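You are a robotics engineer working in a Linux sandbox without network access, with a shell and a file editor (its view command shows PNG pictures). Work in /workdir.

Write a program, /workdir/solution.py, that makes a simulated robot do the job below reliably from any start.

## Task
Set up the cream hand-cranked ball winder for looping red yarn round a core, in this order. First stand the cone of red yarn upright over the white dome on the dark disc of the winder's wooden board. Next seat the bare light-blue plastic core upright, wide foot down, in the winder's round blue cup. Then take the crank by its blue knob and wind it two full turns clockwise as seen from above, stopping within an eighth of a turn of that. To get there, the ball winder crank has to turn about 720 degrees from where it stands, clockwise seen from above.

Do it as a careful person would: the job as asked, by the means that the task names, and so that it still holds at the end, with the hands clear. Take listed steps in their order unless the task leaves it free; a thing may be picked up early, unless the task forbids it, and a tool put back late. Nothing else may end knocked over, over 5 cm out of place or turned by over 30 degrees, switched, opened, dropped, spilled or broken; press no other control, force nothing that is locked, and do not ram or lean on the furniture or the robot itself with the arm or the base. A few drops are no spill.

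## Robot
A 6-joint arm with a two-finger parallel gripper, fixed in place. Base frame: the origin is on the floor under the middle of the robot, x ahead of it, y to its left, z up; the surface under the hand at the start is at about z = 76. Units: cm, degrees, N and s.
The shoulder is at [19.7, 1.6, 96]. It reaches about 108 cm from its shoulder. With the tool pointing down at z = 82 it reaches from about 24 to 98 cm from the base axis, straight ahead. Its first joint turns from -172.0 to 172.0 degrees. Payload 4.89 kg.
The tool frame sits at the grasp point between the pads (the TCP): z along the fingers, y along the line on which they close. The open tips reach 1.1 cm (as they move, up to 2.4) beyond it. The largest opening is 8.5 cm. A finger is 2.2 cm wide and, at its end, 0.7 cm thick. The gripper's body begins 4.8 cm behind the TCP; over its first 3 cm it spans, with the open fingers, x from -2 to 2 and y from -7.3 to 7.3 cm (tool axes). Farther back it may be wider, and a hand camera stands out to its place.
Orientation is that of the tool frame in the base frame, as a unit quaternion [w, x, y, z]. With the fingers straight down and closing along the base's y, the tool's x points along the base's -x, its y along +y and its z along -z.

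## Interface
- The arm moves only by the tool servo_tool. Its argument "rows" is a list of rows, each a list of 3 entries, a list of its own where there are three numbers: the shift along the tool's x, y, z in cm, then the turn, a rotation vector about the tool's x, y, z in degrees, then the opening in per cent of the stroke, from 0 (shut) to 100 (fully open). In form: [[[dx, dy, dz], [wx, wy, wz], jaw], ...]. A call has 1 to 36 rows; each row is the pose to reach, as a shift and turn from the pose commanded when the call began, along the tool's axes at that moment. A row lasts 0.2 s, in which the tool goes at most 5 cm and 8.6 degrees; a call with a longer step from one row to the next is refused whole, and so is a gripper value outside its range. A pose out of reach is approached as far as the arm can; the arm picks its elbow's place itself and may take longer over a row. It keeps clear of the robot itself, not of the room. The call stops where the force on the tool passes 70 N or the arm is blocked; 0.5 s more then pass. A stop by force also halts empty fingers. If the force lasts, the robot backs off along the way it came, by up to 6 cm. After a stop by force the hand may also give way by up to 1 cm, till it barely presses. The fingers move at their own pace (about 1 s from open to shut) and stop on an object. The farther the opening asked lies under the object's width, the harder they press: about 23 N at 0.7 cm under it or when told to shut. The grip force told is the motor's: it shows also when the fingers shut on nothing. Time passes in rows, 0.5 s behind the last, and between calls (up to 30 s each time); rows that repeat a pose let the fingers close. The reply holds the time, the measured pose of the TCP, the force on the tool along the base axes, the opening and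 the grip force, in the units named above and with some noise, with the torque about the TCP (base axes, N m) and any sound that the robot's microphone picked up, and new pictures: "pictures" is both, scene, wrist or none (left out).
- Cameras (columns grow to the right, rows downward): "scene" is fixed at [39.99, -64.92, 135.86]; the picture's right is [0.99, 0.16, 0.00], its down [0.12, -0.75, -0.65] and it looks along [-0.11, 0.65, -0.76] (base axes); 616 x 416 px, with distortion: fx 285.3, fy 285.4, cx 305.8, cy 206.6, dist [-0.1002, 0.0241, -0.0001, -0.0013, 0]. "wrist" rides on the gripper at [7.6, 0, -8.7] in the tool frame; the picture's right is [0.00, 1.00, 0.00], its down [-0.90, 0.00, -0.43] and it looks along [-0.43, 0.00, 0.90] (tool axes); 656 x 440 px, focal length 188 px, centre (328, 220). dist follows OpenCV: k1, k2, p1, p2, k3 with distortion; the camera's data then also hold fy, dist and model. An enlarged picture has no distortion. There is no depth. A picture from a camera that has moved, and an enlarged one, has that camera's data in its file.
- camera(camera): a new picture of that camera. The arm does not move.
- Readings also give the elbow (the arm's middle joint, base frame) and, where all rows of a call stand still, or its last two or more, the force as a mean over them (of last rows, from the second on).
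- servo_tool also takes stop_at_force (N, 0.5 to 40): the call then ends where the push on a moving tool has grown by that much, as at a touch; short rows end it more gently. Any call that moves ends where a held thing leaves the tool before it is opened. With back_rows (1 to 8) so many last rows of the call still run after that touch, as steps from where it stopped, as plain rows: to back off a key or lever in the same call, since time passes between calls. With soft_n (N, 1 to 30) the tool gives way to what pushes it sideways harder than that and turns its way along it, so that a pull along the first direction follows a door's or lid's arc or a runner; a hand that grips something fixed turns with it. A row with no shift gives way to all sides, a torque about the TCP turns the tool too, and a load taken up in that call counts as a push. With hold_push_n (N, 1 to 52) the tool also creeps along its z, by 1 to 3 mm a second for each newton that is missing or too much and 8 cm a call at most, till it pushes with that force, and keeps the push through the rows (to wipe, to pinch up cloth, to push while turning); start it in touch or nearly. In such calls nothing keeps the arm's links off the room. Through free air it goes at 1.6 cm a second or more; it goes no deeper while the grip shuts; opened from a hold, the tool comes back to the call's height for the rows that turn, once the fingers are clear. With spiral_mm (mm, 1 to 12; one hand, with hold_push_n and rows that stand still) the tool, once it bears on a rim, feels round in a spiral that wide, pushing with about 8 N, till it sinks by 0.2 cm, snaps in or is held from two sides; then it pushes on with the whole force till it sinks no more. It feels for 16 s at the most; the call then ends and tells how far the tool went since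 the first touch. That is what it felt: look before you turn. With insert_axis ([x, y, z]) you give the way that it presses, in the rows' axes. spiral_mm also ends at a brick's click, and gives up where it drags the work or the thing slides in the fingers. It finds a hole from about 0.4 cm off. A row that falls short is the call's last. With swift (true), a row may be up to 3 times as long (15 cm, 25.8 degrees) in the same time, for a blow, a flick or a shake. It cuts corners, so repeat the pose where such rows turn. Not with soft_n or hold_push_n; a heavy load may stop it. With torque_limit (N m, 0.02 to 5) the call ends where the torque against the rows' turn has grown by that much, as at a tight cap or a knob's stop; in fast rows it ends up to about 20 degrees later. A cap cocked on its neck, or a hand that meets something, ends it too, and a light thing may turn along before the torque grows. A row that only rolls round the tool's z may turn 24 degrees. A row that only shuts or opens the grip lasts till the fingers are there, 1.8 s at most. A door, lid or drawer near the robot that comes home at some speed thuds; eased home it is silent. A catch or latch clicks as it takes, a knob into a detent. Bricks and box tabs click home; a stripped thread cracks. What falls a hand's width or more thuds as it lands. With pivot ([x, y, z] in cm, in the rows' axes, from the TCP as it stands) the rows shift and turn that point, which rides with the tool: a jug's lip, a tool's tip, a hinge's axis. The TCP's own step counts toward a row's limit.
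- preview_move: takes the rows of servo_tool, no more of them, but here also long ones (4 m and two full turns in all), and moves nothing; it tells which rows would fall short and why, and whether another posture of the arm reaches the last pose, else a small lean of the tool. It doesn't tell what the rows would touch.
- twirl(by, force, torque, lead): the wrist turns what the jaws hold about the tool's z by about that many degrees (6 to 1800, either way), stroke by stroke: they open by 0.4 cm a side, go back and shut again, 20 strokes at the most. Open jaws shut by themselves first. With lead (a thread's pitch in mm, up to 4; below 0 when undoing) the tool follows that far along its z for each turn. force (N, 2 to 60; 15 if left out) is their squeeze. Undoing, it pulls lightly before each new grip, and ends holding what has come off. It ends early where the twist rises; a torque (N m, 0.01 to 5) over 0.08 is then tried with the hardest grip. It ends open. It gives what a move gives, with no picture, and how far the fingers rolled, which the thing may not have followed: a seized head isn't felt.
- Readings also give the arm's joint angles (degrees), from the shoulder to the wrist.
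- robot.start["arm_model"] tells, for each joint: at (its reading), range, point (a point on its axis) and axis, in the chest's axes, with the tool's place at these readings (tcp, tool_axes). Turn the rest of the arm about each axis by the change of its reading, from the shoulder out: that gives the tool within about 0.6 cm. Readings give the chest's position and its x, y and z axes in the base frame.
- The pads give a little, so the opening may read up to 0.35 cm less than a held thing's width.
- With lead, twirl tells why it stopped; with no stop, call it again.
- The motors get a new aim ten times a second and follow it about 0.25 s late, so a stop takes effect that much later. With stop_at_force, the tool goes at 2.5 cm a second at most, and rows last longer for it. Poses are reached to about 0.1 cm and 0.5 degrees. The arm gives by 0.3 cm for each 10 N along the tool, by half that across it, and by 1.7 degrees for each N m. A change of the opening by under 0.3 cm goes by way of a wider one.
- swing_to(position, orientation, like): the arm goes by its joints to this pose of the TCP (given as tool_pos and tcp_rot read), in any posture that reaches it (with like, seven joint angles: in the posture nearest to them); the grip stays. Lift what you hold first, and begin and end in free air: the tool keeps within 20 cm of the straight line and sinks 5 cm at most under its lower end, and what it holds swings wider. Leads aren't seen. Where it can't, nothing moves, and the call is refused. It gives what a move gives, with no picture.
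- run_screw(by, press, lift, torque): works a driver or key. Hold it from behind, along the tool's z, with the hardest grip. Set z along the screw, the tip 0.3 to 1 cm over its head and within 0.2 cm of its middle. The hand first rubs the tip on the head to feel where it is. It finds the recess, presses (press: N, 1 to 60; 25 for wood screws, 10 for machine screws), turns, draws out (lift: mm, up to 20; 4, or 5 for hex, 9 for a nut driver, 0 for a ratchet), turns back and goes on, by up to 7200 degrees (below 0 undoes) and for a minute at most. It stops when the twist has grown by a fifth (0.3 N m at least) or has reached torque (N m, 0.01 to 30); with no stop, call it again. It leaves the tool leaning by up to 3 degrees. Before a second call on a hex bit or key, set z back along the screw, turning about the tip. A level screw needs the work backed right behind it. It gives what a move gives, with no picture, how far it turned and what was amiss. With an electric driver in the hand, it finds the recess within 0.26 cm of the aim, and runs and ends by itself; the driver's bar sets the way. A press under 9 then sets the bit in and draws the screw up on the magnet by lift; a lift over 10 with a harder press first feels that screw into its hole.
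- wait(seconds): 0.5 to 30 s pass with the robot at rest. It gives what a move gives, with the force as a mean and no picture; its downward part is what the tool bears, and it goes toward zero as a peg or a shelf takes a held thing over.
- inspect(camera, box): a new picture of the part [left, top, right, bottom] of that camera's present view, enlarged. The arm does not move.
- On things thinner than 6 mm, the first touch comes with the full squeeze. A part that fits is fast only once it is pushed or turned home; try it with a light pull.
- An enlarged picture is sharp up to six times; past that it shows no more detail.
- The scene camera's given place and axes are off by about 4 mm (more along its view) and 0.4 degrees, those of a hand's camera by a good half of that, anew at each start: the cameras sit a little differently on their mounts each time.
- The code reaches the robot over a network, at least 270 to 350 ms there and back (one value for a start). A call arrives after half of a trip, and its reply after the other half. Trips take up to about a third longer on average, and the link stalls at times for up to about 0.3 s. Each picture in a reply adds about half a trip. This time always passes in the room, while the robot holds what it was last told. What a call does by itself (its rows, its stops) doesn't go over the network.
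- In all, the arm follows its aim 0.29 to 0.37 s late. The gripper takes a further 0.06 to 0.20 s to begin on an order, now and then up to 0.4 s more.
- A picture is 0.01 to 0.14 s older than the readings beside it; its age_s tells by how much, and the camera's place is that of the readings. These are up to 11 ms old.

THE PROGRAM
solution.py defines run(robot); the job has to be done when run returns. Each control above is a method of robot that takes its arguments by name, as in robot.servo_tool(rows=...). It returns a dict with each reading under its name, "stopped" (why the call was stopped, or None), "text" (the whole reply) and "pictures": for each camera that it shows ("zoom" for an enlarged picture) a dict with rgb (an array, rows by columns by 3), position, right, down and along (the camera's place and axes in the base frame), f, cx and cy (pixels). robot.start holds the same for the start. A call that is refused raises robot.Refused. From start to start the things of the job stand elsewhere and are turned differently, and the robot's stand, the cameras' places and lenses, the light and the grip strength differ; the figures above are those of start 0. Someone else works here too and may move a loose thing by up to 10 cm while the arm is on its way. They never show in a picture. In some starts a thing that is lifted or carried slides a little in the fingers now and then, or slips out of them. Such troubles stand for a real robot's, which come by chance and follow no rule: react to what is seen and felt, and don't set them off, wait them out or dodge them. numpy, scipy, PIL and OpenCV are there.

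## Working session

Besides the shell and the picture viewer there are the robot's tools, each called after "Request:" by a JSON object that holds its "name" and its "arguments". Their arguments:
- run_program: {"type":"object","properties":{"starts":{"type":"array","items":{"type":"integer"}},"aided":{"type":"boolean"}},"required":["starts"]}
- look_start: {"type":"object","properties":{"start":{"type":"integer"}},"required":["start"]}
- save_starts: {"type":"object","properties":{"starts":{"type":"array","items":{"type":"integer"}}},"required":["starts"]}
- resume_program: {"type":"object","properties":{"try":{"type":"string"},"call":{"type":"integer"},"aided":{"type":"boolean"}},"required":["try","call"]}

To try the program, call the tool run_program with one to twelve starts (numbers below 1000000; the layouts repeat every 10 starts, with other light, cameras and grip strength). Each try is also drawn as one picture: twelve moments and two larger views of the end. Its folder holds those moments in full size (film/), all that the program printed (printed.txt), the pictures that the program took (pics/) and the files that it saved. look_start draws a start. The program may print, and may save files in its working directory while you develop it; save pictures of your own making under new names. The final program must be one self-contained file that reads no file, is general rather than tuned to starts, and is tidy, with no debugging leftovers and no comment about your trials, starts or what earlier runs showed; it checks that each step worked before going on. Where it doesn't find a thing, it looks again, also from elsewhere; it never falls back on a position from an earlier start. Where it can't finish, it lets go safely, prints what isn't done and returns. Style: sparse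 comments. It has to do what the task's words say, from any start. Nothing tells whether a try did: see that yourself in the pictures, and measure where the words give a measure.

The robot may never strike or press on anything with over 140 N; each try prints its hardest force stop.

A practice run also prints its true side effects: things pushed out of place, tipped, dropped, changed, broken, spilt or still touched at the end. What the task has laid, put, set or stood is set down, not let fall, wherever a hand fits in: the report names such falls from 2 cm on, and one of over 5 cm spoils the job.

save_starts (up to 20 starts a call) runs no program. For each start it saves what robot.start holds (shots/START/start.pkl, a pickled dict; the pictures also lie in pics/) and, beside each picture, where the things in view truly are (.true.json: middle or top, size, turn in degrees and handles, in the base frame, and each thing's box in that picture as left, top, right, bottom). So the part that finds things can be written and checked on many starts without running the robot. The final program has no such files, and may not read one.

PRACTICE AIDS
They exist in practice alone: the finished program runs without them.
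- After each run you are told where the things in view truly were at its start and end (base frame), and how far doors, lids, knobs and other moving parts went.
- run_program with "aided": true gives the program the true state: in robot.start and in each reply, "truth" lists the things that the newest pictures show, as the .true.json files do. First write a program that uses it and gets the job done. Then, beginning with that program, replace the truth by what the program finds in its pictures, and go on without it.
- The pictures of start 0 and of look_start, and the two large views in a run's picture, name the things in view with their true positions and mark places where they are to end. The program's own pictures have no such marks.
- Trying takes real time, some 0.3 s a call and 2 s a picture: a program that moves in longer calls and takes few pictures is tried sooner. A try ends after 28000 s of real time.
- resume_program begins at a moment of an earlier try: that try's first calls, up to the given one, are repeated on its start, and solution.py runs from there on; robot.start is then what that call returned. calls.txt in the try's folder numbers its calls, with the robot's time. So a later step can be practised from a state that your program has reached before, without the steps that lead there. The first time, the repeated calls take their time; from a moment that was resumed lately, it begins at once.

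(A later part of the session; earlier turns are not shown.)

```bash
cd /workdir; sed -n 420,860p dev/main.py
```

```text
        for shot, hidden in self.views:
            area = max(cv2.contourArea(cv2.convexHull(np.vstack(shot.hulls(inner)))) / 64, 1)
            inside, colour = shot.cover(inner) & ~hidden, shot.region(body.shape.colour)
            hits += np.count_nonzero(inside & (colour | shot.faint[body.shape.colour])) / area
            union += np.count_nonzero(inside | shot.cover(outer) & colour & ~hidden) / area
            seen += np.count_nonzero(inside) / area
        return hits / union * min(1, seen / self.enough)

    def refine(self, body, spread, basis=np.eye(3), pivot=None):
        """The body shifted along and turned about the basis to fit; spread is in cm and degrees."""
        pivot = body.centre if pivot is None else pivot
        sights = [Sight(shot, body, hidden) for shot, hidden in self.views]
        sights = [sight for sight in sights if len(sight.points) > 5]

        def posed(x):
            return body.moved(basis @ x[:3], turn(basis @ x[3:], 1), pivot)

        def draw(x):
            parts = posed(x).outline()
            return [[sight.shot.project(part) for part in parts] for sight in sights]

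        return posed(adjust(spread, sights, draw))

    def best(self, bodies, least=0.72):
        scores = [self.score(body) + 0.03 * (body.tilt < 5) for body in bodies]
        return bodies[np.argmax(scores)] if scores and max(scores) > least else None

    def votes(self, colour, points):
        """Counts, over the views and the last axis of the points, of those that show the colour and those in view."""
        hits = seen = 0
        for shot, hidden in self.views:
            value, visible = shot.sample(shot.region(colour), points(shot) if callable(points) else points, hidden)
            hits, seen = hits + (value & visible).sum(-1), seen + visible.sum(-1)
        return hits, seen

    def candidates(self, models, shifts, count):
        """The likeliest of the models at any of the shifts, no two alike."""
        shape, rated = models[0].shape, []
        hits, seen = self.votes(shape.colour, (models[0].centre + shifts)[:, None])
        shifts = shifts[(hits > 0) & (hits >= seen - 1)]
        beside = np.array([[-1], [1]]) * (shape.width / 2 + 1.5)
        for model in models:
            inner = np.vstack([part[::8] for part in model.outline()]) * 0.8 + model.centre * 0.2
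            waist = (model.centre + shifts)[:, None]
            hits, seen = self.votes(shape.colour, inner + shifts[:, None])
            spill, around = self.votes(
                shape.colour, lambda shot: waist + beside * unit(np.cross(model.axis, waist - shot.origin)))
            rating = hits / (seen + 0.3 * len(inner)) - 0.5 * spill / np.maximum(around, 1)
            rated += [(rating[k], model.moved(shifts[k])) for k in np.flatnonzero(rating > 0.3)]
        chosen = []
        for _, body in sorted(rated, key=lambda pair: -pair[0]):
            if len(chosen) < count and all(body.distance(other) > 0.35 * shape.length for other in chosen):
                chosen.append(body)
        return chosen

    def locate(self, shape, winder):
        """The thing wherever it stands or lies on the table, to whose edge the winder is clamped; or None."""
        shifts, level = corners(np.arange(-16, 60, 1.2), np.arange(-60, 60, 1.2), (0, 2.2, 4.5)), winder.origin[2]
        shifts = winder.at(*shifts[norm(shifts) < np.where(shifts[:, 2] > 0, 24, 60)])
        trials = self.candidates([Body(shape, np.zeros(3))], shifts, 5)
        trials += self.candidates(lying(shape, np.arange(0, 360, 20)), shifts, 8)
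        trials = [self.refine(body, (2, 2, 1, 10, 10, 10)) for body in trials]
        found = self.best([body for body in trials if -1 < body.bottom - level < 9])
        if found and found.tilt < 5 and abs(found.foot[2] - level) < 0.6:
            return self.refine(Body(shape, np.append(found.foot[:2], level)), (1, 1, 1e-3, 1e-3, 1e-3, 1e-3))
        return found

    def track(self, body, least=0.72):
        """The body, looked for at its place and nearby at the same level and tilt; or None."""
        grid = np.arange(-15, 15, 1.0)
        spread = (2, 2, 1e-3, 1e-3, 1e-3, 1e-3) if body.tilt < 0.5 else (2, 2, 0.1, 1, 1, 10)
        trials = [body] + self.candidates([body], corners(grid, grid, (0,)), 3)
        return self.best([self.refine(trial, spread) for trial in trials], least)


def spot_winder(shots):
    """The winder to about a centimetre, or None."""
    cups = corners(np.arange(-20, 125, 1.25), np.arange(-110, 110, 1.25), (TABLE + 6,))
    cups = cups[np.any([np.logical_and(*shot.sample(shot.mask['blue'], cups)) for shot in shots], 0)]
    if not len(cups):
        return None
    origins, yaws = cups - 6 * UP, np.arange(0, 360, 5.0)
    scores = 0
    for colour, spots in WINDER_SPOTS:
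        points = origins[:, None, None] + spots @ np.swapaxes(turn(UP, yaws), 1, 2)
        samples = [shot.sample(shot.mask[colour], points) for shot in shots]
        hits = sum((value & seen).sum(-1) for value, seen in samples)
        scores = scores + hits / np.maximum(sum(seen.sum(-1) for _, seen in samples), len(spots))
    i, j = np.unravel_index(scores.argmax(), scores.shape)
    return Winder(origins[i], yaws[j]) if scores[i, j] > 0.7 * len(WINDER_SPOTS) else None


def spot_crank(winder, evidence):
    """The crank's angle, or None."""
    angles = np.arange(0, 360, 8.0)
    rough = angles[np.argmax([evidence.score(winder._replace(crank=angle).knob) for angle in angles])]
    knob = evidence.refine(winder._replace(crank=rough).knob, (1, 1, 0.05, 0.1, 0.1, 0.1))
    arm = knob.foot - winder.knob_foot(rough) + 5.0 * heading(rough)
    return np.degrees(np.arctan2(arm[1], arm[0])) if evidence.score(knob) > 0.45 else None


def fit_winder(winder, shots, shapes):
    """The winder's exact pose and the hand camera's mounting error, from shots of differing poses."""
    def marks(model):
        return [body for body in (model.cup, model.disc, model.knob) if body.shape in shapes]

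    pairs = [(k, Sight(shot, body, shot.blind)) for shot in shots for k, body in enumerate(marks(winder))]
    pairs = [(k, sight) for k, sight in pairs if len(sight.points) > 5]

    def posed(x):
        return Winder(winder.origin + x[:3], winder.yaw + x[3], winder.crank + x[4])

    def draw(x):
        outlines = [body.outline()[0] for body in marks(posed(x))]
        return [[sight.shot.project(outlines[k], x[5:])] for k, sight in pairs]

    x = adjust((2, 2, 1, 5, 10) + (0.25,) * 6, [sight for _, sight in pairs], draw)
    return posed(x), x[5:]


def fit_load(shot, pose, expected, others, swings, slides):
    """The thing in the fingers, which may have swung about the pads and slid down."""
    evidence, sight = Evidence([shot], others), Sight(shot, expected, shot.hidden(others))
    hanging = np.degrees(np.arctan2(np.cross(expected.axis, UP) @ pose.R[:, 1], expected.axis[2]))
    trials = [expected.moved(-slide * UP).moved(0, turn(pose.R[:, 1], angle), pose.p)
              for angle in (*swings, *np.linspace(0, hanging, 1 + int(abs(hanging) / 10))[1:]) for slide in slides]
    trials = [expected] + sorted(trials, key=evidence.score)[-9:]
    trials = [evidence.refine(body, (0.4, 0.2, 0.5, 0.1, 4, 0.1), pose.R, pose.p) for body in trials]
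    seen = max(trials, key=lambda body: sight.support(body) * evidence.score(body) ** 4)
    return seen if evidence.score(seen) > 0.7 else expected


# ---------------------------------------------------------------- moving

def finger_boxes(gap):
    """What the gripper fills of the hand camera's view, in the tool frame."""
    y = gap / 2
    boxes = (corners((-1.4, 1.4), (y - 0.25, y + 1.7), (-2.5, 2.5 - 0.013 * gap ** 2)),
             corners((-2.1, 2.1), (y + 0.3, y + 3.5), (-7, -2.2)),
             corners((-2.4, 2.4), (0, 5.5), (-9, -5.4)))
    return [box * (1, side, 1) for box in boxes for side in (1, -1)]


def hand_balls(gap):
    """Rows of (x, y, z, radius) in the tool frame."""
    y = gap / 2
    finger = np.array([(0, y + 0.4, 1.0, 1.1), (0, y + 1.1, -1.5, 1.5), (0, min(y + 2, 5.3), -5.5, 2.1)])
    rest = [(0, 0, -10, 4.2), (0, 0, -16, 4.5), (8.3, 0, -9.7, 2.2), (-4.5, 0, -9.5, 2.0)]
    return np.vstack([finger, finger * (1, -1, 1, 1), rest])


class Linkage:
    """The arm's build: which poses it reaches, and where its links are then."""
    UPPER_ARM, FOREARM, SIDE_OFFSET, WRIST, TOOL = 42.5, 39.2, 13.4, 10.0, 24.2
    ROLL_LIMIT = 167.0

    def __init__(self, start):
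        self.shoulder = np.array(start['chest position']) + start['arm_model']['point'][0]

    def axes(self, p, z):
        """The direction of the elbow's axis and of the middle wrist joint's."""
        out = p - self.TOOL * z - self.shoulder
        offset = np.arcsin(np.minimum(self.SIDE_OFFSET / norm(out[..., :2]), 1))
        side = heading(np.degrees(np.arctan2(out[..., 1], out[..., 0]) - offset) + 90)
        return side, unit(np.cross(z, side))

    def roll(self, pose):
        middle = self.axes(pose.p, pose.z)[1]
        return np.degrees(np.arctan2(dot(pose.R[..., 1], middle), -dot(pose.R[..., 0], middle)))

    def blend(self, start, end, p, share):
        """Poses at p that are turned by a share of the way from start to end, never past the wrist's stop."""
        z = unit(start.z + share[..., None] * (end.z - start.z))
        roll = np.radians(self.roll(start) + share * (self.roll(end) - self.roll(start)))[..., None]
        middle = self.axes(p, z)[1]
        x = np.sin(roll) * np.cross(middle, z) - np.cos(roll) * middle
        return Pose(p, np.stack(np.broadcast_arrays(x, np.cross(z, x), z), -1))

    def line(self, start, end, count):
        share = np.arange(1, count + 1) / count
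        start, end = (Pose(pose.p[..., None, :], pose.R[..., None, :, :]) for pose in (start, end))
        return self.blend(start, end, start.p + share[:, None] * (end.p - start.p), share)

    def links(self, pose):
        """The strain of reaching the poses, and the centres and radii of balls along the links."""
        side, middle = self.axes(pose.p, pose.z)
        last = pose.p - self.TOOL * pose.z
        second = last - self.WRIST * middle
        first = second - self.SIDE_OFFSET * side
        span = norm(first - self.shoulder)[..., None]
        along = (first - self.shoulder) / span
        part = (self.UPPER_ARM ** 2 - self.FOREARM ** 2 + span ** 2) / (2 * span)
        bend = np.sqrt(np.maximum(self.UPPER_ARM ** 2 - part ** 2, 0))
        elbow = self.shoulder + part * along + bend * np.cross(along, side)
        centres = [last, second, (first + second) / 2, elbow + self.SIDE_OFFSET * side]
        centres += [first + share * (elbow - first) for share in np.linspace(0, 1, 6)]
        span = span[..., 0]
        sound = ((span > 25.3) & (dot(along[..., :2], side[..., 1::-1] * (1, -1)) > 0.3)
                 & (abs(dot(pose.z, side)) < 0.85) & (abs(self.roll(pose)) < self.ROLL_LIMIT))
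        strain = np.maximum(span + 5.5 - self.UPPER_ARM - self.FOREARM, 0) ** 4
        return np.where(sound, strain, 1e5), np.stack(centres, -2), np.full(len(centres), 6.0)


class Clutter:
    """What else stands on the table: the cells of a grid that look colourful from all sides."""
    SIZE, LEVELS = 140, np.arange(2, 15, 3)

    def __init__(self, winder, shots):
        self.corner, self.solids = winder.origin - (self.SIZE / 2, self.SIZE / 2, 0), winder.solids()
        axes = np.arange(self.SIZE), np.arange(self.SIZE), self.LEVELS
        self.cells = self.corner + np.stack(np.meshgrid(*axes, indexing='ij'), -1)
        self.colourful, self.plain = np.zeros((2,) + self.cells.shape[:-1], int)
        for shot in shots:
            self.add(shot)

    def add(self, shot):
        vivid = ndimage.binary_fill_holes(grown(despeckled(shot.mask['vivid']), 6))
        known = grown(shot.cover(self.solids) | shot.blind | shot.region('red') | shot.region('blue'), 3)
        value, seen = shot.sample(~grown(~vivid, 4), self.cells, known)
        self.colourful += seen & value
        self.plain += seen & ~value

    @property
    def heights(self):
        filled = np.cumprod(self.plain <= 0.25 * self.colourful, -1) * (self.colourful >= 2)
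        return (filled * (self.LEVELS + 2.0)).max(-1)


class Space:
    """The distance to the nearest obstacle."""
    HEIGHT = 32

    def __init__(self, linkage, clutter, solids):
        self.linkage, self.corner = linkage, clutter.corner
        heights = clutter.heights
        for solid in clutter.solids + solids:
            stamp = np.zeros(heights.shape, np.uint8)
            hull = cv2.convexHull(np.rint((solid - self.corner)[:, 1::-1] * 8).astype(np.int32))
            cv2.fillConvexPoly(stamp, hull, 1, shift=3)
            heights = np.maximum(heights, stamp * (solid[:, 2].max() - self.corner[2] + 0.5))
        self.distance = ndimage.distance_transform_edt(np.arange(self.HEIGHT) > heights[..., None])

    def room(self, points):
        return ndimage.map_coordinates(self.distance, np.moveaxis(points - self.corner, -1, 0), order=1, mode='nearest')

    def crowding(self, pose, balls, margin=MARGIN):
        """How far arm and hand come within the margin of anything, and the arm to the end of its reach."""
        strain, centres, radii = self.linkage.links(pose)
        room = self.room(np.concatenate([centres, pose.place(balls[:, :3])], -2)) - np.append(radii, balls[:, 3])
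        return strain + (np.maximum(margin - room, 0) ** 2 + 20 * np.maximum(-room, 0) ** 2).sum(-1)

    def route(self, start, end, balls, cruise=0.0):
        """Key poses of a short, clear way that is no higher than it has to be."""
        levels = min(start.p[2], end.p[2]) + np.arange(0, 30, 2.0)[:, None, None]
        share = np.linspace(0.1, 0.9, 5)[:, None]
        first, last = (pose.backed(np.maximum(levels - pose.p[2], 0)) for pose in (start, end))
        aside = np.arange(-20, 21, 4.0)[:, None] * unit(np.cross(UP, end.p - start.p))
        via = self.linkage.blend(start, end, first.p + share[..., None] * (last.p - first.p) + aside, share)
        keys = [Pose(np.broadcast_to(key.p, via.p.shape), key.R) for key in (start, first, via, last, end)]
        cost = 3 * abs(levels - max(levels.min(), cruise)) + 0.05 * norm(aside)
        for a, b in zip(keys, keys[1:]):
            length = norm(b.p - a.p)
            cost = cost + length + (length + 1) * self.crowding(self.linkage.line(a, b, 8), balls).mean(-1)
        best = np.unravel_index(cost.argmin(), cost.shape)
        return [key[best] for key in keys[1:]]


class Arm:
    def __init__(self, robot):
        self.robot, self.reading = robot, robot.start
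        self.linkage = Linkage(robot.start)
        self.aim = self.pose
        self.jaw = 100.0
        self.mount = np.zeros(6)
        self.camera = (robot.start['pictures']['wrist']['position'] - self.pose.p) @ self.pose.R
        self.held = self.held_gap = None

    @property
    def pose(self):
        rotation = Rotation.from_quat(np.roll(self.reading['tcp_rot'], -1))
        return Pose(np.array(self.reading['tool_pos']), rotation.as_matrix())

    @property
    def gap(self):
        return self.reading['finger_gap']

    @property
    def balls(self):
        """The hand and its load as rows of (x, y, z, radius) in the tool frame."""
        held = self.held
        if not held:
            return hand_balls(self.gap)
        points = np.vstack([np.vstack(held.outline())[::6], held.foot])
        waist = np.append(held.centre, held.shape.girth(held.shape.length / 2) / 2)
        return np.vstack([hand_balls(self.gap), np.pad(points, ((0, 0), (0, 1))), waist])

    def rows(self, start, poses):
        turns = Rotation.from_matrix(start.R.T @ poses.R).as_rotvec(degrees=True)
        return [[a.tolist(), b.tolist(), self.jaw] for a, b in zip((poses.p - start.p) @ start.R, turns)]

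    def send(self, rows, **options):
        """True if the rows ran to their end, False after a touch that was asked for."""
        self.reading = self.robot.servo_tool(rows=rows, **options)
        stopped = self.reading['stopped'] or ('out of reach' if 'out of reach' in self.reading['text'] else None)
        if stopped:
            self.aim = self.pose
        if self.held and ('left the tool' in (stopped or '') or self.gap < 0.6 * self.held.shape.width):
            body, self.held = self.held.in_room(self.pose), None
            raise Slip(body)
        if stopped and 'as was asked' not in stopped:
            raise Setback(stopped)
        return not stopped

    def follow(self, poses, **options):
        for first in range(0, len(poses.p), 36):
            part = poses[first:first + 36]
            rows, self.aim = self.rows(self.aim, part), part[-1]
            if not self.send(rows, **options):
                return False
        return True

    def glide(self, *keys, step=2.5, **options):
        legs = []
        for a, b in zip((self.aim,) + keys, keys):
            probe = self.linkage.line(a, b, 20).R
            swing = 20 * np.degrees(Rotation.from_matrix(np.swapaxes(probe[:-1], 1, 2) @ probe[1:]).magnitude().max())
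            legs.append(self.linkage.line(a, b, 1 + int(max(norm(b.p - a.p) / step, swing / 7.0))))
        return self.follow(Pose(np.vstack([leg.p for leg in legs]), np.vstack([leg.R for leg in legs])), **options)

    def settle(self):
        """Takes out what the tool is off its aim."""
        for _ in range(2):
            shift, twist, jaw = self.rows(self.pose, self.aim[None])[0]
            if norm(shift) < 0.08 and norm(twist) < 0.7:
                break
            if norm(shift) > 3 or norm(twist) > 8:
                self.aim = self.pose
                raise Setback('the arm is off its aim')
            self.send([[shift, twist if norm(twist) > 0.7 else [0, 0, 0], jaw]] * 2)

    def set_jaw(self, jaw):
        if jaw > 0:
            self.held = None
        if jaw != self.jaw:
            self.jaw = jaw
            self.send([[[0, 0, 0], [0, 0, 0], jaw]] * 2)

    def take(self, body):
        """Notes the body as held; the pads centre it between them."""
        held = body.in_tool(self.pose)
        self.held = Body(body.shape, held.foot * (1, 0, 1), unit(held.axis * (1, 0, 1)))
        self.held_gap = self.gap

    def shot(self, picture):
        return Shot(picture, self.mount, [self.pose.place(box) for box in finger_boxes(self.gap)])

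    def look(self):
        self.send([[[0, 0, 0], [0, 0, 0], self.jaw]], pictures='wrist')
        return self.shot(self.reading['pictures']['wrist'])

    def close_up(self, wide, parts):
        """The parts enlarged, or the wide shot where they are at its edge."""
        pixels = wide.project(np.vstack(parts))
        low, high = np.maximum(pixels.min(0) - 10, 0), np.minimum(pixels.max(0) + 10, wide.size[::-1])
        if (high - low).min() < 25:
            return wide
        return self.shot(self.robot.inspect(camera='wrist', box=[*low.tolist(), *high.tolist()])['pictures']['zoom'])


# ---------------------------------------------------------------- the job

@lru_cache
def grasps(shape):
    """The ways to hold the thing clear of the gripper's body, as one body of many poses in the tool frame."""
    pitches = [0] + [sign * pitch for pitch in (8, 16, 24, 34, 45, 56, 68, 80, 92, 105, 120) for sign in (1, -1)]
    feet, axes = [], []
    for height in shape.grips:
        for axis in -UP @ turn([0, 1, 0], pitches):
            body = Body(shape, -height * axis, axis)
            rings = body.outline()[-1].reshape(-1, len(CIRCLE), 3)
            skin = np.concatenate([np.linspace(a, b, 20) for a, b in zip(rings, rings[1:])]).reshape(-1, 3)
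            if (skin[:, 2] > np.where(abs(skin[:, 0]) < 2.4, -4.35, -6.5)).all():
                feet.append(body.foot)
                axes.append(axis)
    return Body(shape, np.array(feet), np.array(axes))


def holding(held, body):
    """Tool poses that bring what is held to the body's place, by the turn about its axis."""
    side = unit(np.cross(body.axis, UP)) if body.tilt > 1e-3 else np.array([0.0, 1.0, 0.0])
    base = np.column_stack([np.cross(body.axis, side), side, -body.axis])
    pitch = np.degrees(np.arctan2(held.axis[..., 0], -held.axis[..., 2]))
    R = base @ turn(UP, np.arange(0, 360, 15)) @ turn([0, 1, 0], pitch)[..., None, :, :]
    return Pose(body.foot - dot(R, held.foot[..., None, None, :]), R)


class Job:
    def __init__(self, robot):
        self.robot, self.arm = robot, Arm(robot)
        self.winder = self.clutter = self.first_crank = None
        self.bodies, self.goals = {}, {}
        self.fresh, self.bumps = [], []
        self.seated = set()
        self.dropped = False

    # ------------------------------------------------------------ looking

    def others(self, shape):
        bodies = self.winder.cup, self.winder.knob, *self.bodies.values()
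        return [body for body in bodies if body.shape != shape]

    def space(self, target=None):
        """The room to move in; a thing of the target's shape is not counted as an obstacle."""
        solids = [part for body in self.others(target) for part in body.outline()]
        return Space(self.arm.linkage, self.clutter, solids)

    def aversion(self, poses):
        """Keeps the hand from poses that it has failed to get to."""
        return sum(80 * np.exp(-(norm(poses.p - bump.p) / 2) ** 2 - (norm(poses.z - bump.z) / 0.5) ** 2)
                   for bump in self.bumps)

    def look(self):
        shot = self.arm.look()
        self.clutter.add(shot)
        self.fresh.append(shot)
        return shot

    def travel(self, end, space):
        arm = self.arm
        arm.glide(*space.route(arm.aim, end, arm.balls, self.winder.origin[2] + 22))

    def look_at(self, target, distance=32.0):
        """Looks at the target from a side that the fresh shots have not seen."""
        arm, space = self.arm, self.space()
        R = pointing_down(np.arange(0, 360, 20), np.array([[-30], [-15], [10]])).reshape(-1, 3, 3)
        sight = R @ unit(np.array([-0.15, 0.0, 1.0]))
        poses = Pose(target - distance * sight - R @ arm.camera, R)
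        novelty = np.min([norm(sight - unit(target - shot.origin)) + 0.4 * norm(R[..., 1] - shot.axes[0])
                          for shot in self.fresh] or [norm(sight + UP)], 0)
        blocked = space.room(target - sight[:, None] * np.arange(9, 25)[:, None]).min(1) < 3
        stray = np.maximum(norm((poses.p - 24 * poses.z - self.winder.origin)[:, :2]) - 25, 0)
```

```bash
cd /workdir; sed -n 860,1320p dev/main.py
```

```text
        stray = np.maximum(norm((poses.p - 24 * poses.z - self.winder.origin)[:, :2]) - 25, 0)
        cost = space.crowding(poses, hand_balls(8.5), 5.0) + self.aversion(poses) - 40 * novelty + 15 * blocked + stray
        cost += 0.1 * norm(poses.p - arm.aim.p) + 0.02 * abs(arm.linkage.roll(poses) - arm.linkage.roll(arm.aim))
        try:
            if cost.min() < IMPOSSIBLE:
                self.travel(poses[cost.argmin()], space)
        except Setback:
            self.bumps.append(poses[cost.argmin()])
        return self.look()

    def search_winder(self):
        arm, pictures = self.arm, self.robot.start['pictures']
        scene = Shot(pictures['scene'])
        winder = spot_winder([scene, arm.shot(pictures['wrist'])]) or spot_winder([scene])
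        if winder:
            yield winder
        arm.glide(arm.aim.backed(max(TABLE + 50 - arm.aim.p[2], 0)))
        for azimuth in (-30, 0, 30, 60, -60):
            place = arm.linkage.shoulder * (1, 1, 0) + 50 * heading(azimuth) + (TABLE + 50) * UP
            shots = []
            for side in (90, 270):
                arm.glide(Pose(place, pointing_down(azimuth + side)))
                shots.append(arm.look())
            winder = spot_winder(shots)
            if winder:
                yield winder

    def survey(self):
        """Finds the winder, measures it and sets the hand camera right by it."""
        for self.winder in self.search_winder():
            self.clutter, self.bodies, self.fresh, close = Clutter(self.winder, []), {}, [], []
            for count, distance in enumerate((32, 32, 32, 20, 20, 32, 26, 32), 1):
                wide = self.look_at(self.winder.at((2, 5, 5) if distance > 25 else (3, 1, 6)), distance)
                marks = self.winder.cup.outline(1.0) + self.winder.disc.outline(1.0)
                if distance > 25:
                    marks += Body(DISC, self.winder.at((-7.2, 11.5, 8))).outline(1.5)
                close.append(self.arm.close_up(wide, marks))
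                if count == 3:
                    self.winder = spot_winder(self.fresh) or self.winder
                    self.take_stock(BLUE_CONE, RED_CONE)
                if count >= 5 and self.measure_winder(close):
                    return self.take_stock(BLUE_CONE, RED_CONE, CORE)
        raise Failure('the winder was not found')

    def take_stock(self, *shapes):
        self.clutter = Clutter(self.winder, self.fresh)
        for shape in shapes:
            self.locate(shape)

    def measure_winder(self, close):
        rough = spot_winder(self.fresh)
        if rough is None:
            return False
        winder, mount = fit_winder(rough, close, (CUP, DISC))
        crank = spot_crank(winder, Evidence(close, enough=1.0))
        if crank is None:
            return False
        winder, mount = fit_winder(winder._replace(crank=crank), close, (CUP, DISC, KNOB))
        self.arm.mount[:] = mount
        if min(Evidence(close).score(body) for body in (winder.cup, winder.knob)) < 0.6:
            self.arm.mount[:] = 0
            return False
        self.winder, self.first_crank = winder, winder.crank
        return True

    def locate(self, shape):
        """Places the thing from the fresh shots; also tells whether they show it well enough to be sure."""
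        self.bodies.pop(shape, None)
        shots, others = self.fresh[-5:], self.others(shape)
        body = Evidence(shots, others).locate(shape, self.winder) if shots else None
        if body:
            self.bodies[shape] = body
        least = 0.82 if len(self.fresh) < 9 else 0.76
        return body, bool(body and Evidence(shots, others, enough=1.5).best([body], least))

    def find(self, shape, place=None):
        """Looks for the thing at the place, then all round the winder. An unusual pose must be seen twice."""
        targets = [] if place is None else [place] * 3
        targets += [self.winder.at(radius * heading(angle) + (6, 0, 4))
                    for radius in (22, 36) for angle in (0, -100, 50, -50, 100)]
        before, tries = None, 0
        while targets:
            body, sure = self.locate(shape)
            if sure and (body.tilt < 0.5 or before and body.distance(before) < 1.5):
                return body
            before, tries = body, (tries + 1) % 4 if body else 0
            self.look_at(body.centre if tries else targets.pop(0))
        raise Failure(f'the {shape.name} was not found')

    def is_seated(self, shape):
        """Whether the thing stands where it belongs, as seen from at least two sides."""
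        ideal = self.goals[shape]
        for _ in range(4):
            self.look_at(ideal.centre)
            if len(self.fresh) > 1:
                evidence = Evidence(self.fresh[-4:], self.others(shape), enough=0.45)
                body = evidence.best([evidence.refine(ideal, (0.7, 0.7, 0.7, 5, 5, 5))])
                if body and body.tilt < 6 and body.distance(ideal) < 1.1:
                    self.bodies[shape] = ideal
                    self.seated.add(shape)
                    return True
        self.seated.discard(shape)
        return False

    def recheck(self, body):
        """The body's place in a new shot, or None."""
        self.fresh = []
        shot = self.look()
        for other in list(self.bodies.values()):
            evidence = Evidence([shot], self.others(other.shape))
            if other.shape not in (body.shape, *self.seated) and evidence.score(other) < 0.3:
                self.bodies[other.shape] = evidence.track(other, 0.88) or other
        evidence = Evidence([shot], self.others(body.shape))
        seen = evidence.track(body)
        # One shot tells little about the distance of a fallen thing.
        if seen and body.tilt > 5 and evidence.score(body) > evidence.score(seen) - 0.08:
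            seen = body
        self.bodies[body.shape] = seen or body
        return seen

    # ------------------------------------------------------------ picking and placing

    def effort(self, poses, space, shape):
        """What speaks against working in these poses: obstacles, a leaning hand and a long roll of the wrist."""
        balls, linkage = hand_balls(0.085 * shape.jaw), self.arm.linkage
        lean = np.degrees(np.arccos(np.clip(-poses.z[..., 2], -1, 1)))
        return (space.crowding(poses, balls) + 0.5 * space.crowding(poses.backed(HOVER), balls)
                + 0.05 * lean + (lean / 25) ** 2 + IMPOSSIBLE * (lean > 95) + 100 * poses.R[..., 2, 1] ** 2
                + abs(linkage.roll(poses) - linkage.roll(self.arm.aim)) / 200)

    def rate_grasps(self, shape, space):
        """For each way to hold the thing, the least effort of standing it on its seat."""
        return self.effort(holding(grasps(shape), self.goals[shape]), space, shape).min(1)

    def rate_holds(self, body, space):
        """Poses to grip the body in, and their effort with what follows from them."""
        shape, ways = body.shape, grasps(body.shape)
        poses = holding(ways, body)
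        tips = poses.p[..., 2] + 2.3 * poses.z[..., 2] - 1.1 * abs(poses.R[..., 2, 0])
        poses = poses.shifted(np.maximum(body.bottom + 0.4 - tips, 0)[..., None] * UP)
        # A grip that is awkward at the seat means putting the thing down again; end on, the camera sees it badly.
        onward = self.rate_grasps(shape, space)
        onward = np.minimum(onward - onward.min(), AWKWARD) + abs(norm(ways.foot) - shape.grips[0])
        onward += 40 * np.maximum(ways.axis @ unit(self.arm.camera) - 0.8, 0)
        cost = self.effort(poses, space, shape) + self.aversion(poses) + IMPOSSIBLE * (poses.z[..., 2] > -0.5)
        return poses, cost + onward[:, None]

    def choose_hold(self, body):
        poses, cost = self.rate_holds(body, self.space(body.shape))
        if cost.min() > IMPOSSIBLE:
            raise Setback(f'the {body.shape.name} is out of reach')
        return poses[np.unravel_index(cost.argmin(), cost.shape)]

    def pick(self, body):
        arm, shape = self.arm, body.shape
        arm.set_jaw(shape.jaw)
        for _ in range(8):
            hold = self.choose_hold(body)
            self.travel(hold.backed(HOVER), self.space())
            planned, body = body, self.recheck(body)
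            if body is None:
                raise Setback(f'the {shape.name} is not where it was')
            if body.distance(planned) > 0.6:
                continue
            hold = hold.shifted(body.centre - planned.centre)
            arm.glide(hold.backed(HOVER))
            arm.settle()
            arrived = arm.glide(hold, step=0.5, stop_at_force=5)
            seen = self.recheck(body) if body.tilt < 5 else body
            if arrived and seen and seen.distance(body) < 0.7:
                break
            if not arrived:
                self.bumps.append(hold)
            arm.glide(hold.backed(HOVER), step=1)
            body = seen or body
        else:
            raise Setback(f'the {shape.name} does not stay in place')
        arm.set_jaw(0.0)
        if abs(arm.gap + 0.1 - shape.girth((hold.p - body.foot) @ body.axis)) > 0.6:
            raise Setback(f'the {shape.name} is not gripped properly')
        arm.take(self.bodies.pop(shape))
        self.bumps = []

    def lift(self):
        """Lifts the held thing a little; if it slides in the fingers, sets it back for a new grip."""
        arm = self.arm
        start, gripped = arm.aim, arm.held
        arm.glide(start.backed(MARGIN), step=0.8)
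        self.check_load()
        if gripped.foot @ gripped.axis - arm.held.foot @ arm.held.axis > 1.2:
            arm.glide(start, step=0.3, stop_at_force=4)
            self.release()
            raise Setback(f'the {gripped.shape.name} slid in the fingers')

    def check_load(self):
        """Measures how the held thing sits between the fingers, and tells how far it has shifted."""
        arm, before = self.arm, self.arm.held
        wide, pose, others = arm.look(), arm.pose, self.others(before.shape)
        # The thing tapers, so the fingers close up as far as it slides.
        slide = np.clip((arm.held_gap - arm.gap) / before.shape.taper, 0, 5)
        body = before.in_room(pose).moved(-slide * UP)
        body = fit_load(wide, pose, body, others, range(-30, 31, 10), {0, 0.2 * slide, -0.35 * slide, -0.7 * slide})
        body = fit_load(arm.close_up(wide, body.outline(1.5)), pose, body, others, (-8, 8), (0,))
        arm.take(body)
        return arm.held.distance(before)

    def carry(self, end, space):
        """Carries the held thing low if it is upright, else so high that it may swing down freely."""
        arm, body = self.arm, self.arm.held.in_room(self.arm.aim)
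        cruise = self.winder.origin[2] + body.shape.length + 4 if body.tilt > 20 else 0.0
        arm.glide(*space.route(arm.aim, end, arm.balls, cruise), step=1.5)

    def choose_setting(self, space):
        shape = self.arm.held.shape
        poses = holding(self.arm.held, self.goals[shape])
        cost = self.effort(poses, space, shape)
        if cost.min() > min(self.rate_grasps(shape, space).min() + AWKWARD + 5, IMPOSSIBLE):
            raise Setback(f'the {shape.name} needs another grip')
        return poses[cost.argmin()]

    def lower(self, setting):
        """Lets the held thing down till it touches; False if it bears on the seat's rim."""
        arm = self.arm
        target = arm.held.in_room(setting).foot
        if not arm.glide(setting.shifted((arm.held.shape.rim + 0.7) * UP), step=0.5, stop_at_force=4):
            return False
        arm.settle()
        miss = (target - arm.held.in_room(arm.pose).foot) * (1, 1, 0)
        arm.glide(arm.aim.shifted(miss))
        touched = not arm.glide(setting.shifted(miss - 1.5 * UP), step=0.3, stop_at_force=4)
        return touched and arm.held.in_room(arm.pose).foot[2] < target[2] + 0.95

    def place(self):
        """Sets the held thing down on its seat and lets go."""
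        arm, space = self.arm, self.space()
        above = (arm.held.shape.rim + 1.8) * UP
        for radius in (0.0, 0.4, 0.75):
            # The grip is checked beside the seat, where the thing stands out from its background.
            for _ in range(3):
                beside = self.choose_setting(space).shifted(above + 9 * heading(np.arange(0, 360, 20)))
                crowding = space.crowding(beside, arm.balls)
                self.carry(beside[np.argmin(crowding + 0.2 * norm(beside.p - arm.aim.p))], space)
                if self.check_load() < 1.0:
                    break
            setting = self.choose_setting(space)
            self.carry(setting.shifted(above), space)
            for offset in [0.0, *radius * heading(np.arange(0, 360, 45))] if radius else [0.0]:
                if self.lower(setting.shifted(offset)):
                    return self.release()
            arm.glide(arm.aim.shifted((setting.p + above - arm.aim.p) * UP), step=0.8)
        raise Setback(f'the {arm.held.shape.name} does not go into its seat')

    def release(self):
        arm = self.arm
        body = self.bodies[arm.held.shape] = arm.held.in_room(arm.pose)
        arm.set_jaw(body.shape.jaw)
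        arm.glide(arm.aim.backed(HOVER), step=1)

    def stand(self, shape):
        """Fetches the thing and stands it on its seat, beginning again after a slip or a miss."""
        place, goal = None, self.goals[shape]
        for _ in range(9):
            try:
                if shape in self.bodies:
                    place = self.bodies[shape].centre
                if place is not None and norm((place - goal.foot)[:2]) < 7 and self.is_seated(shape):
                    return
                self.pick(self.find(shape, place))
                self.lift()
                self.place()
                self.fresh = []
                if self.is_seated(shape):
                    return
                print(f'Trying again: the {shape.name} is not standing in its seat.')
            except Setback as setback:
                print(f'Trying again: {setback}.')
                if isinstance(setback, Slip):
                    place, self.dropped = np.append(setback.body.centre[:2], self.winder.origin[2] + 4), True
                self.let_go()
                self.fresh = []
        raise Failure(f'the {shape.name} could not be put in place')

    def let_go(self):
        """Sets down what the hand holds on a free spot of the table, and lifts the open hand clear."""
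        arm = self.arm
        if arm.held:
            try:
                self.park()
            except Setback as setback:
                print(f'While putting down: {setback}.')
        arm.set_jaw(max(arm.jaw, 75.0, min(arm.gap / 0.085 + 25, 100.0)))
        with suppress(Setback):
            arm.glide(arm.aim.backed(np.clip(self.winder.origin[2] + 24 - arm.aim.p[2], 1, 12)), step=1)
        self.robot.wait(seconds=2)

    def park(self):
        """Puts the held thing on a free spot, standing or lying as is best for this grip and the next."""
        arm, space, shape = self.arm, self.space(), self.arm.held.shape
        spots = self.winder.at(*corners(np.arange(0, 31, 3), np.arange(-24, 25, 3), (0,)))
        shadow = np.vstack([radius * heading(np.arange(0, 360, 20)) for radius in (3, 6, 9, 12)])
        taken = (space.room(spots[:, None] + shadow + UP) < 0.9) @ norm(shadow) ** -1.0
        far = np.maximum(norm(spots - arm.linkage.shoulder) - 82, 0)
        spot = spots[np.argmin(norm(spots - arm.aim.p) + 20 * taken + 3 * far)]
        choices = []
        for body in [Body(shape, np.zeros(3))] + lying(shape, np.arange(0, 360, 30)):
            body = body.moved(spot)
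            poses = holding(arm.held, body)
            cost = self.effort(poses, space, shape) + space.crowding(poses.shifted(MARGIN * UP), arm.balls)
            onward = self.rate_holds(body, space)[1].min()
            choices.append((cost.min() + onward, poses[cost.argmin()]))
        setting = min(choices, key=lambda choice: choice[0])[1]
        self.carry(setting.shifted(MARGIN * UP), space)
        arm.glide(setting.shifted(-2 * UP), step=0.3, stop_at_force=4)
        self.release()

    # ------------------------------------------------------------ cranking

    @property
    def wound(self):
        return 0.0 if self.first_crank is None else self.first_crank - self.winder.crank

    def read_crank(self):
        """The crank's angle in a new shot."""
        self.fresh = []
        self.look()
        for _ in range(4):
            crank = spot_crank(self.winder, Evidence(self.fresh[-1:], self.others(KNOB)))
            if crank is not None:
                return crank
            self.look_at(self.winder.at((-7.2, 11.5, 8)), 26.0)
        raise Failure('the crank knob was not found')

    def choose_stroke(self, sweep, space):
        """Poses along the longest free arc; the hand turns with the crank, as the knob does not spin."""
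        angles = self.winder.crank - np.linspace(0, sweep, 2 + int(abs(sweep) / 5))
        arcs = Pose(self.winder.knob_foot(angles) + KNOB.grips[0] * UP, pointing_down(angles + [[180], [0]]))
        rolls = self.arm.linkage.roll(arcs)
        free = space.crowding(arcs, hand_balls(KNOB.width)[[1, 2, 4, 5, 6, 7, 8, 9]], 1.0) < 0.05
        lengths = np.cumprod(free & (abs(rolls - rolls[:, :1] - np.linspace(0, sweep, len(angles))) < 90), 1).sum(1)
        if lengths.max() < 2:
            raise Failure('there is no room to turn the crank')
        return arcs[lengths.argmax(), :lengths.max()], angles[:lengths.max()]

    def stroke(self, sweep):
        arm, space = self.arm, self.space(KNOB)
        arc, angles = self.choose_stroke(sweep, space)
        self.travel(arc[0].backed(HOVER), space)
        arm.settle()
        if not arm.glide(arc[0], step=0.5, stop_at_force=6):
            raise Setback('the hand met something above the knob')
        arm.settle()
        arm.set_jaw(0.0)
        if abs(arm.gap - KNOB.width) > 0.6:
            raise Setback('the knob is not gripped properly')
        try:
            if not arm.follow(arc[1:], stop_at_force=25):
                raise Setback('the crank resists')
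        finally:
            self.winder = self.winder._replace(crank=angles[np.argmin(norm(arc.R[..., 0] - arm.pose.R[:, 0]))])

    def wind(self):
        arm, setbacks = self.arm, 0
        arm.set_jaw(KNOB.jaw)
        for _ in range(12):
            self.winder = self.winder._replace(crank=self.winder.crank + wrap(self.read_crank() - self.winder.crank))
            left = WINDING - self.wound
            if abs(left) < 15:
                return
            if setbacks > 3:
                break
            try:
                self.stroke(left)
            except Setback as setback:
                print(f'Trying again: {setback}.')
                setbacks += 1
            arm.set_jaw(KNOB.jaw)
            arm.glide(arm.aim.backed(HOVER), step=1.2)
        raise Failure(f'the crank has turned {self.wound:.0f} degrees')

    # ------------------------------------------------------------ the whole

    def set_up(self):
        self.goals = {RED_CONE: Body(RED_CONE, self.winder.cone_seat), CORE: Body(CORE, self.winder.core_seat)}
        for _ in range(2):
            self.stand(RED_CONE)
            self.stand(CORE)
            if self.is_seated(RED_CONE):
                return
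        raise Failure('the red cone has left its seat')

    def tidy(self, blue):
        """Stands the other cone up again if a falling thing has knocked it over."""
        self.goals[BLUE_CONE] = blue
        try:
            if self.dropped and self.find(BLUE_CONE, blue.centre).tilt > 10:
                self.stand(BLUE_CONE)
        except Failure as failure:
            print(f'Left as it is: {failure}.')

    def confirm(self):
        """Takes the hand clear and checks that cone and core are still in place."""
        self.fresh = []
        for shape in (RED_CONE, CORE):
            if not self.is_seated(shape):
                raise Failure(f'the {shape.name} has left its seat')

    def undone(self):
        steps = (('stand the red cone over the dome', RED_CONE in self.seated),
                 ('seat the core in the cup', CORE in self.seated),
                 ('wind the crank two turns', abs(self.wound - WINDING) < 45))
        return '; '.join(step for step, done in steps if not done) or 'the last check'


def run(robot):
    job = Job(robot)
    try:
        job.survey()
        blue = job.bodies.get(BLUE_CONE)
        job.set_up()
        if blue and blue.tilt < 5:
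            job.tidy(blue)
        job.wind()
        job.confirm()
        print(f'Done: the crank has turned {job.wound:.0f} degrees.')
    except (Failure, robot.Refused) as failure:
        print(f'Stopped: {failure}. Not done: {job.undone()}.')
        try:
            if job.winder:
                job.let_go()
        except (Failure, robot.Refused) as trouble:
            print(f'The hand could not be taken clear: {trouble}.')
```

```bash
cd /workdir; ls runs/015_start17 runs/015_start17/film; cat runs/015_start17/printed.txt | head -80; cat dev/wrap.py; cat dev/drop.py; cat dev/t13.py; cat dev/ed.py
```

```text
runs/015_start17:
calls.txt
film
film.png
log.txt
pics
printed.txt
shots.pkl
solution.py

runs/015_start17/film:
00_0s.png
01_66s.png
02_101s.png
03_151s.png
04_219s.png
05_309s.png
06_386s.png
07_534s.png
08_738s.png
09_911s.png
10_1071s.png
11_1232s.png
Trying again: the red cone slipped out.
Trying again: the red cone needs another grip.
Trying again: the core slipped out.
Trying again: the blue cone is not standing in its seat.
Trying again: the blue cone is not standing in its seat.
Trying again: the blue cone is not standing in its seat.
Trying again: the blue cone is not standing in its seat.
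Trying again: the blue cone is not standing in its seat.
Done: the crank has turned 719 degrees.


# ================= dev wrapper (aided runs only) =================
import time as _time, traceback as _tb, pickle as _pk
_LOG = open('log.txt', 'w'); _T = {}; _S = {'n': 0, 'shots': []}
def _log(*a):
    print(*a, file=_LOG, flush=True)
def _r(v, k=2): return np.round(v, k).tolist()
def _note(T):
    for t in T or []:
        if t['name']=='ball winder chuck' and 'top' in t: _T['cup']=np.array(t['top']); _T['yaw']=t['yaw']
        if t['name']=='ball winder cone seat': _T['seat']=np.array(t['top'])
        if t['name']=='ball winder crank': _T['knob']=np.array(t['handles'][0]); _T['now']=t['now']
        if t['name']=='ball winder core': _T['core']=(np.array(t['centre']), t['tilt'])
    cones=[t for t in T or [] if t['name']=='small yarn cone']
    for t in cones:
        if 'yaw' in _T:
            blue=abs((t['yaw']-_T['yaw']+180)%360-180)<=1 and ('blue cone' not in _T or norm(_T['blue cone'][0]-t['centre'])<3)
            _T['blue cone' if blue else 'red cone']=(np.array(t['centre']), t['tilt'])
def _err(b):
    if b is None: return None
    t=_T.get(b.shape.name)
    return f'{b.shape.name} c={_r(b.centre,1)} tilt={b.tilt:.1f}' + (f' ERR={_r(b.centre-t[0])} truetilt={t[1]}' if t else '')
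def _patch(cls, name, after):
    f = getattr(cls, name)
    def g(self, *a, **k):
        t0=_time.process_time(); r = f(self, *a, **k); after(self, r, _time.process_time()-t0, *a, **k); return r
    setattr(cls, name, g)
class _Robot:
    def __init__(s, r): s.r=r; s.start=r.start; s.Refused=r.Refused; _note(r.start.get('truth'))
    def __getattr__(s, n):
        def f(**k):
            r=getattr(s.r,n)(**k); _S['n']+=1; _note(r.get('truth'))
            extra=[l for l in r['text'].split('\n') if 'heard' in l or 'reach' in l]
            if r.get('stopped') or extra: _log('   call',_S['n'],'t',r.get('clock'),r.get('stopped'),extra,r.get('tool_pos'),r.get('wrist_force'),'gap',r.get('finger_gap'))
            return r
        return f
def _shot(self, r, dt, picture):
    r.index=len(_S['shots']); r.raw=picture['rgb']; _S['shots'].append((_S['n'], {k:v for k,v in picture.items() if k!='rgb'}, self.pose.p, self.pose.R, self.gap, self.mount.copy(), dict(_T)))
_patch(Arm,'shot',_shot)
def _az(R): return f'az={np.degrees(np.arctan2(R[1,0],R[0,0])):.0f} lean={np.degrees(np.arccos(min(1,-R[2,2]))):.0f}'
_patch(Job,'look_at',lambda s,r,dt,t,*a:_log('look_at',_r(t,0),'from',_r(s.arm.pose.p,0),_az(s.arm.pose.R),'shot',r.index,'call',_S['n'],f'cpu {dt:.1f}'))
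_patch(Job,'measure_winder',lambda s,r,dt,c:_log('winder',r,'cup',_r(s.winder.core_seat-_T['cup']),'seat',_r(s.winder.cone_seat-_T['seat']),'knob',_r(s.winder.knob.centre-_T['knob']),'mount',_r(s.arm.mount),'scores',_r([Evidence(c).score(b) for b in (s.winder.cup,s.winder.knob)]),f'cpu {dt:.1f}'))
_patch(Job,'locate',lambda s,r,dt,sh,*a:s.fresh and _log('locate',sh.name,[x.index for x in s.fresh[-5:]],_err(r[0]),r[1],_S.get('best'),_S.get('best2'),f'cpu {dt:.1f}'))
def _best(s,r,dt,bodies,*a): _S['body']=r; _S['best2']=_S.get('best'); _S['best']=_r(sorted([s.score(b) for b in bodies])[::-1][:4])
_patch(Evidence,'best',_best)
_patch(Job,'recheck',lambda s,r,dt,b:_log('recheck call',_S['n'],_err(r),_S.get('best'),f'cpu {dt:.1f}'))
_patch(Job,'is_seated',lambda s,r,dt,*a:_log('is_seated',r,_S.get('best'),_err(_S.get('body'))))
_patch(Job,'choose_hold',lambda s,r,dt,*a:_log('hold',_r(r.p,1),_az(r.R),f'cpu {dt:.1f}'))
_patch(Job,'choose_setting',lambda s,r,dt,*a:_log('setting',_r(r.p,1),_az(r.R)))
_patch(Job,'pick',lambda s,r,dt,*a:_log('picked call',_S['n'],'gap',s.arm.gap,s.arm.reading['grasp_force'],'held',_r(s.arm.held.foot),_r(s.arm.held.axis,3)))
_patch(Job,'check_load',lambda s,r,dt:_log('load call',_S['n'],_r(s.arm.held.foot),_r(s.arm.held.axis,3),_err(s.arm.held.in_room(s.arm.pose)),_S.get('best'),'gap',s.arm.gap))
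_patch(Space,'route',lambda s,r,dt,st,*a:_log('  route',_r(st.p,0),[_r(k.p,0) for k in r],f'cpu {dt:.1f}'))
_patch(Job,'park',lambda s,r,dt:_log('parked',[_err(b) for b in s.bodies.values()][-1],f'cpu {dt:.1f}'))
_rel=Job.release
def _release(s):
    _log('release call',_S['n'],'foot',_r(s.arm.held.in_room(s.arm.pose).foot),'F',s.arm.reading['wrist_force'],'t',s.arm.reading['clock']); return _rel(s)
Job.release=_release
_patch(Job,'read_crank',lambda s,r,dt:_log('crank call',_S['n'],round(r,1),'expected',round(float(s.winder.crank),1),'now',_T.get('now'),f'cpu {dt:.1f}'))
_patch(Job,'choose_stroke',lambda s,r,dt,*a:_log('stroke',_r(r[1][[0,-1]],0),_az(r[0].R[0]),'roll',_r(s.arm.linkage.roll(r[0])[[0,-1]],0)))
_print=print
def print(*a,**k):
    _print(*a,**k)
    if 'file' not in k: _print('PRINT',*a,file=_LOG,flush=True)
_run=run
def run(robot):
    try: _run(_Robot(robot))
    except Exception: _log(_tb.format_exc()); raise
    finally: _pk.dump(_S['shots'],open('shots.pkl','wb'))

# ---- injected drops (development only)
import random as _random
_D={}
_carry=Job.carry
def _carry2(self,end,space):
    arm=self.arm; name=arm.held.shape.name
    if 'rng' not in _D: _D['rng']=_random.Random(int(abs(arm.mount[0])*1e7))
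    rng=_D['rng']; n=_D.setdefault(name,[0,rng.choice((1,1,2)) if name in DROP else 99]); n[0]+=1
    if n[0]!=n[1]: return _carry(self,end,space)
    follow=arm.follow
    def f(poses,**o):
        k=rng.randint(2,len(poses.p)); follow(poses[:k],**o)
        held=arm.held; _log('INJECT',name,'carry',n[0],'row',k,'of',len(poses.p),'foot',_r(held.in_room(arm.pose).foot,1))
        more=poses[k:k+4] if k<len(poses.p) else poses[k-1:k]
        arm.held=None; arm.jaw=min(100,(arm.gap+1.2)/0.085); follow(more); arm.jaw=0.0
        arm.held=held; arm.send([[[0,0,0],[0,0,0],0]]*2)
    arm.follow=f
    try: _carry(self,end,space)
    finally: del arm.follow
Job.carry=_carry2
DROP=('red cone','core')
import sys,time; sys.path.insert(0,'dev')
from replay import *
class R: pass
def job(run,upto=None):
    S=load(run)
    if upto: S=[s for s in S if s.n<=upto]
    r=R(); r.start=pickle.load(open(f'shots/{int(run.split("start")[1])%40}/start.pkl','rb'))
    j=Job(r); j.winder=W=true_winder(S[-1].T); j.views=[s for s in S if not s.zoom]
    j.clutter=Clutter(W,j.views); j.goals={RED_CONE:Body(RED_CONE,W.cone_seat),CORE:Body(CORE,W.core_seat)}
    for sh in (RED_CONE,BLUE_CONE,CORE): j.bodies[sh]=true_body(S[-1].T,sh)
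    j.arm.aim=S[-1].pose
    return j
def show(j,bodies=(),pose=None,shape=None):
    sp=j.space(shape); h=(sp.distance==0).sum(-1); im=cv2.applyColorMap(np.clip(h*14,0,255).astype(np.uint8),cv2.COLORMAP_JET); im=cv2.resize(im,None,fx=6,fy=6,interpolation=0)
    P=lambda q:np.rint(((q-sp.corner)[...,1::-1]+.5)*6).astype(np.int32)
    for b in bodies:
        for part in b.outline(): cv2.polylines(im,[cv2.convexHull(P(part))],True,(255,255,255))
    if pose is not None:
        B=hand_balls(.085*shape.jaw)
        for c,r in zip(pose.place(B[:,:3]),B[:,3]): cv2.circle(im,tuple(P(c).tolist()),int(r*6),(255,0,255))
    return im[280:840,40:600]
if __name__=='__main__':
    ims=[]
    for run,upto,sh in (('012_start30',40,RED_CONE),('012_start31',None,RED_CONE),('012_start35',None,RED_CONE),('012_start33',89,CORE)):
        t=time.time(); j=job(run,upto); j.fresh=j.views[-2:]; b=j.locate(sh)[0]
        poses,cost=j.rate_holds(b,j.space(sh)); i=np.unravel_index(cost.argmin(),cost.shape); w=grasps(sh)
        print(run,len(j.views),'cost',cost.min().round(1),'h',norm(w.foot[i[0]]).round(1),'pitch',np.degrees(np.arctan2(w.axis[i[0],0],-w.axis[i[0],2])).round(),'lean',np.degrees(np.arccos(-poses[i].z[2])).round(),'seat',j.rate_grasps(sh,j.space(sh))[i[0]].round(1),j.rate_grasps(sh,j.space(sh)).min().round(1),round(time.time()-t,1))
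        ims.append(show(j,[b],poses[i],sh))
    sheet(ims,'/tmp/a.png',h=480,cols=4)
class Ed:
    def __init__(s,path='dev/main.py'): s.path=path; s.s=open(path).read()
    def sub(s,a,b,new):
        assert s.s.count(a)==1,(a,s.s.count(a)); i=s.s.index(a); j=s.s.index(b,i); s.s=s.s[:i]+new+s.s[j:]
    def rep(s,a,b):
        assert s.s.count(a)==1,(a,s.s.count(a)); s.s=s.s.replace(a,b)
    def save(s): open(s.path,'w').write(s.s)
```

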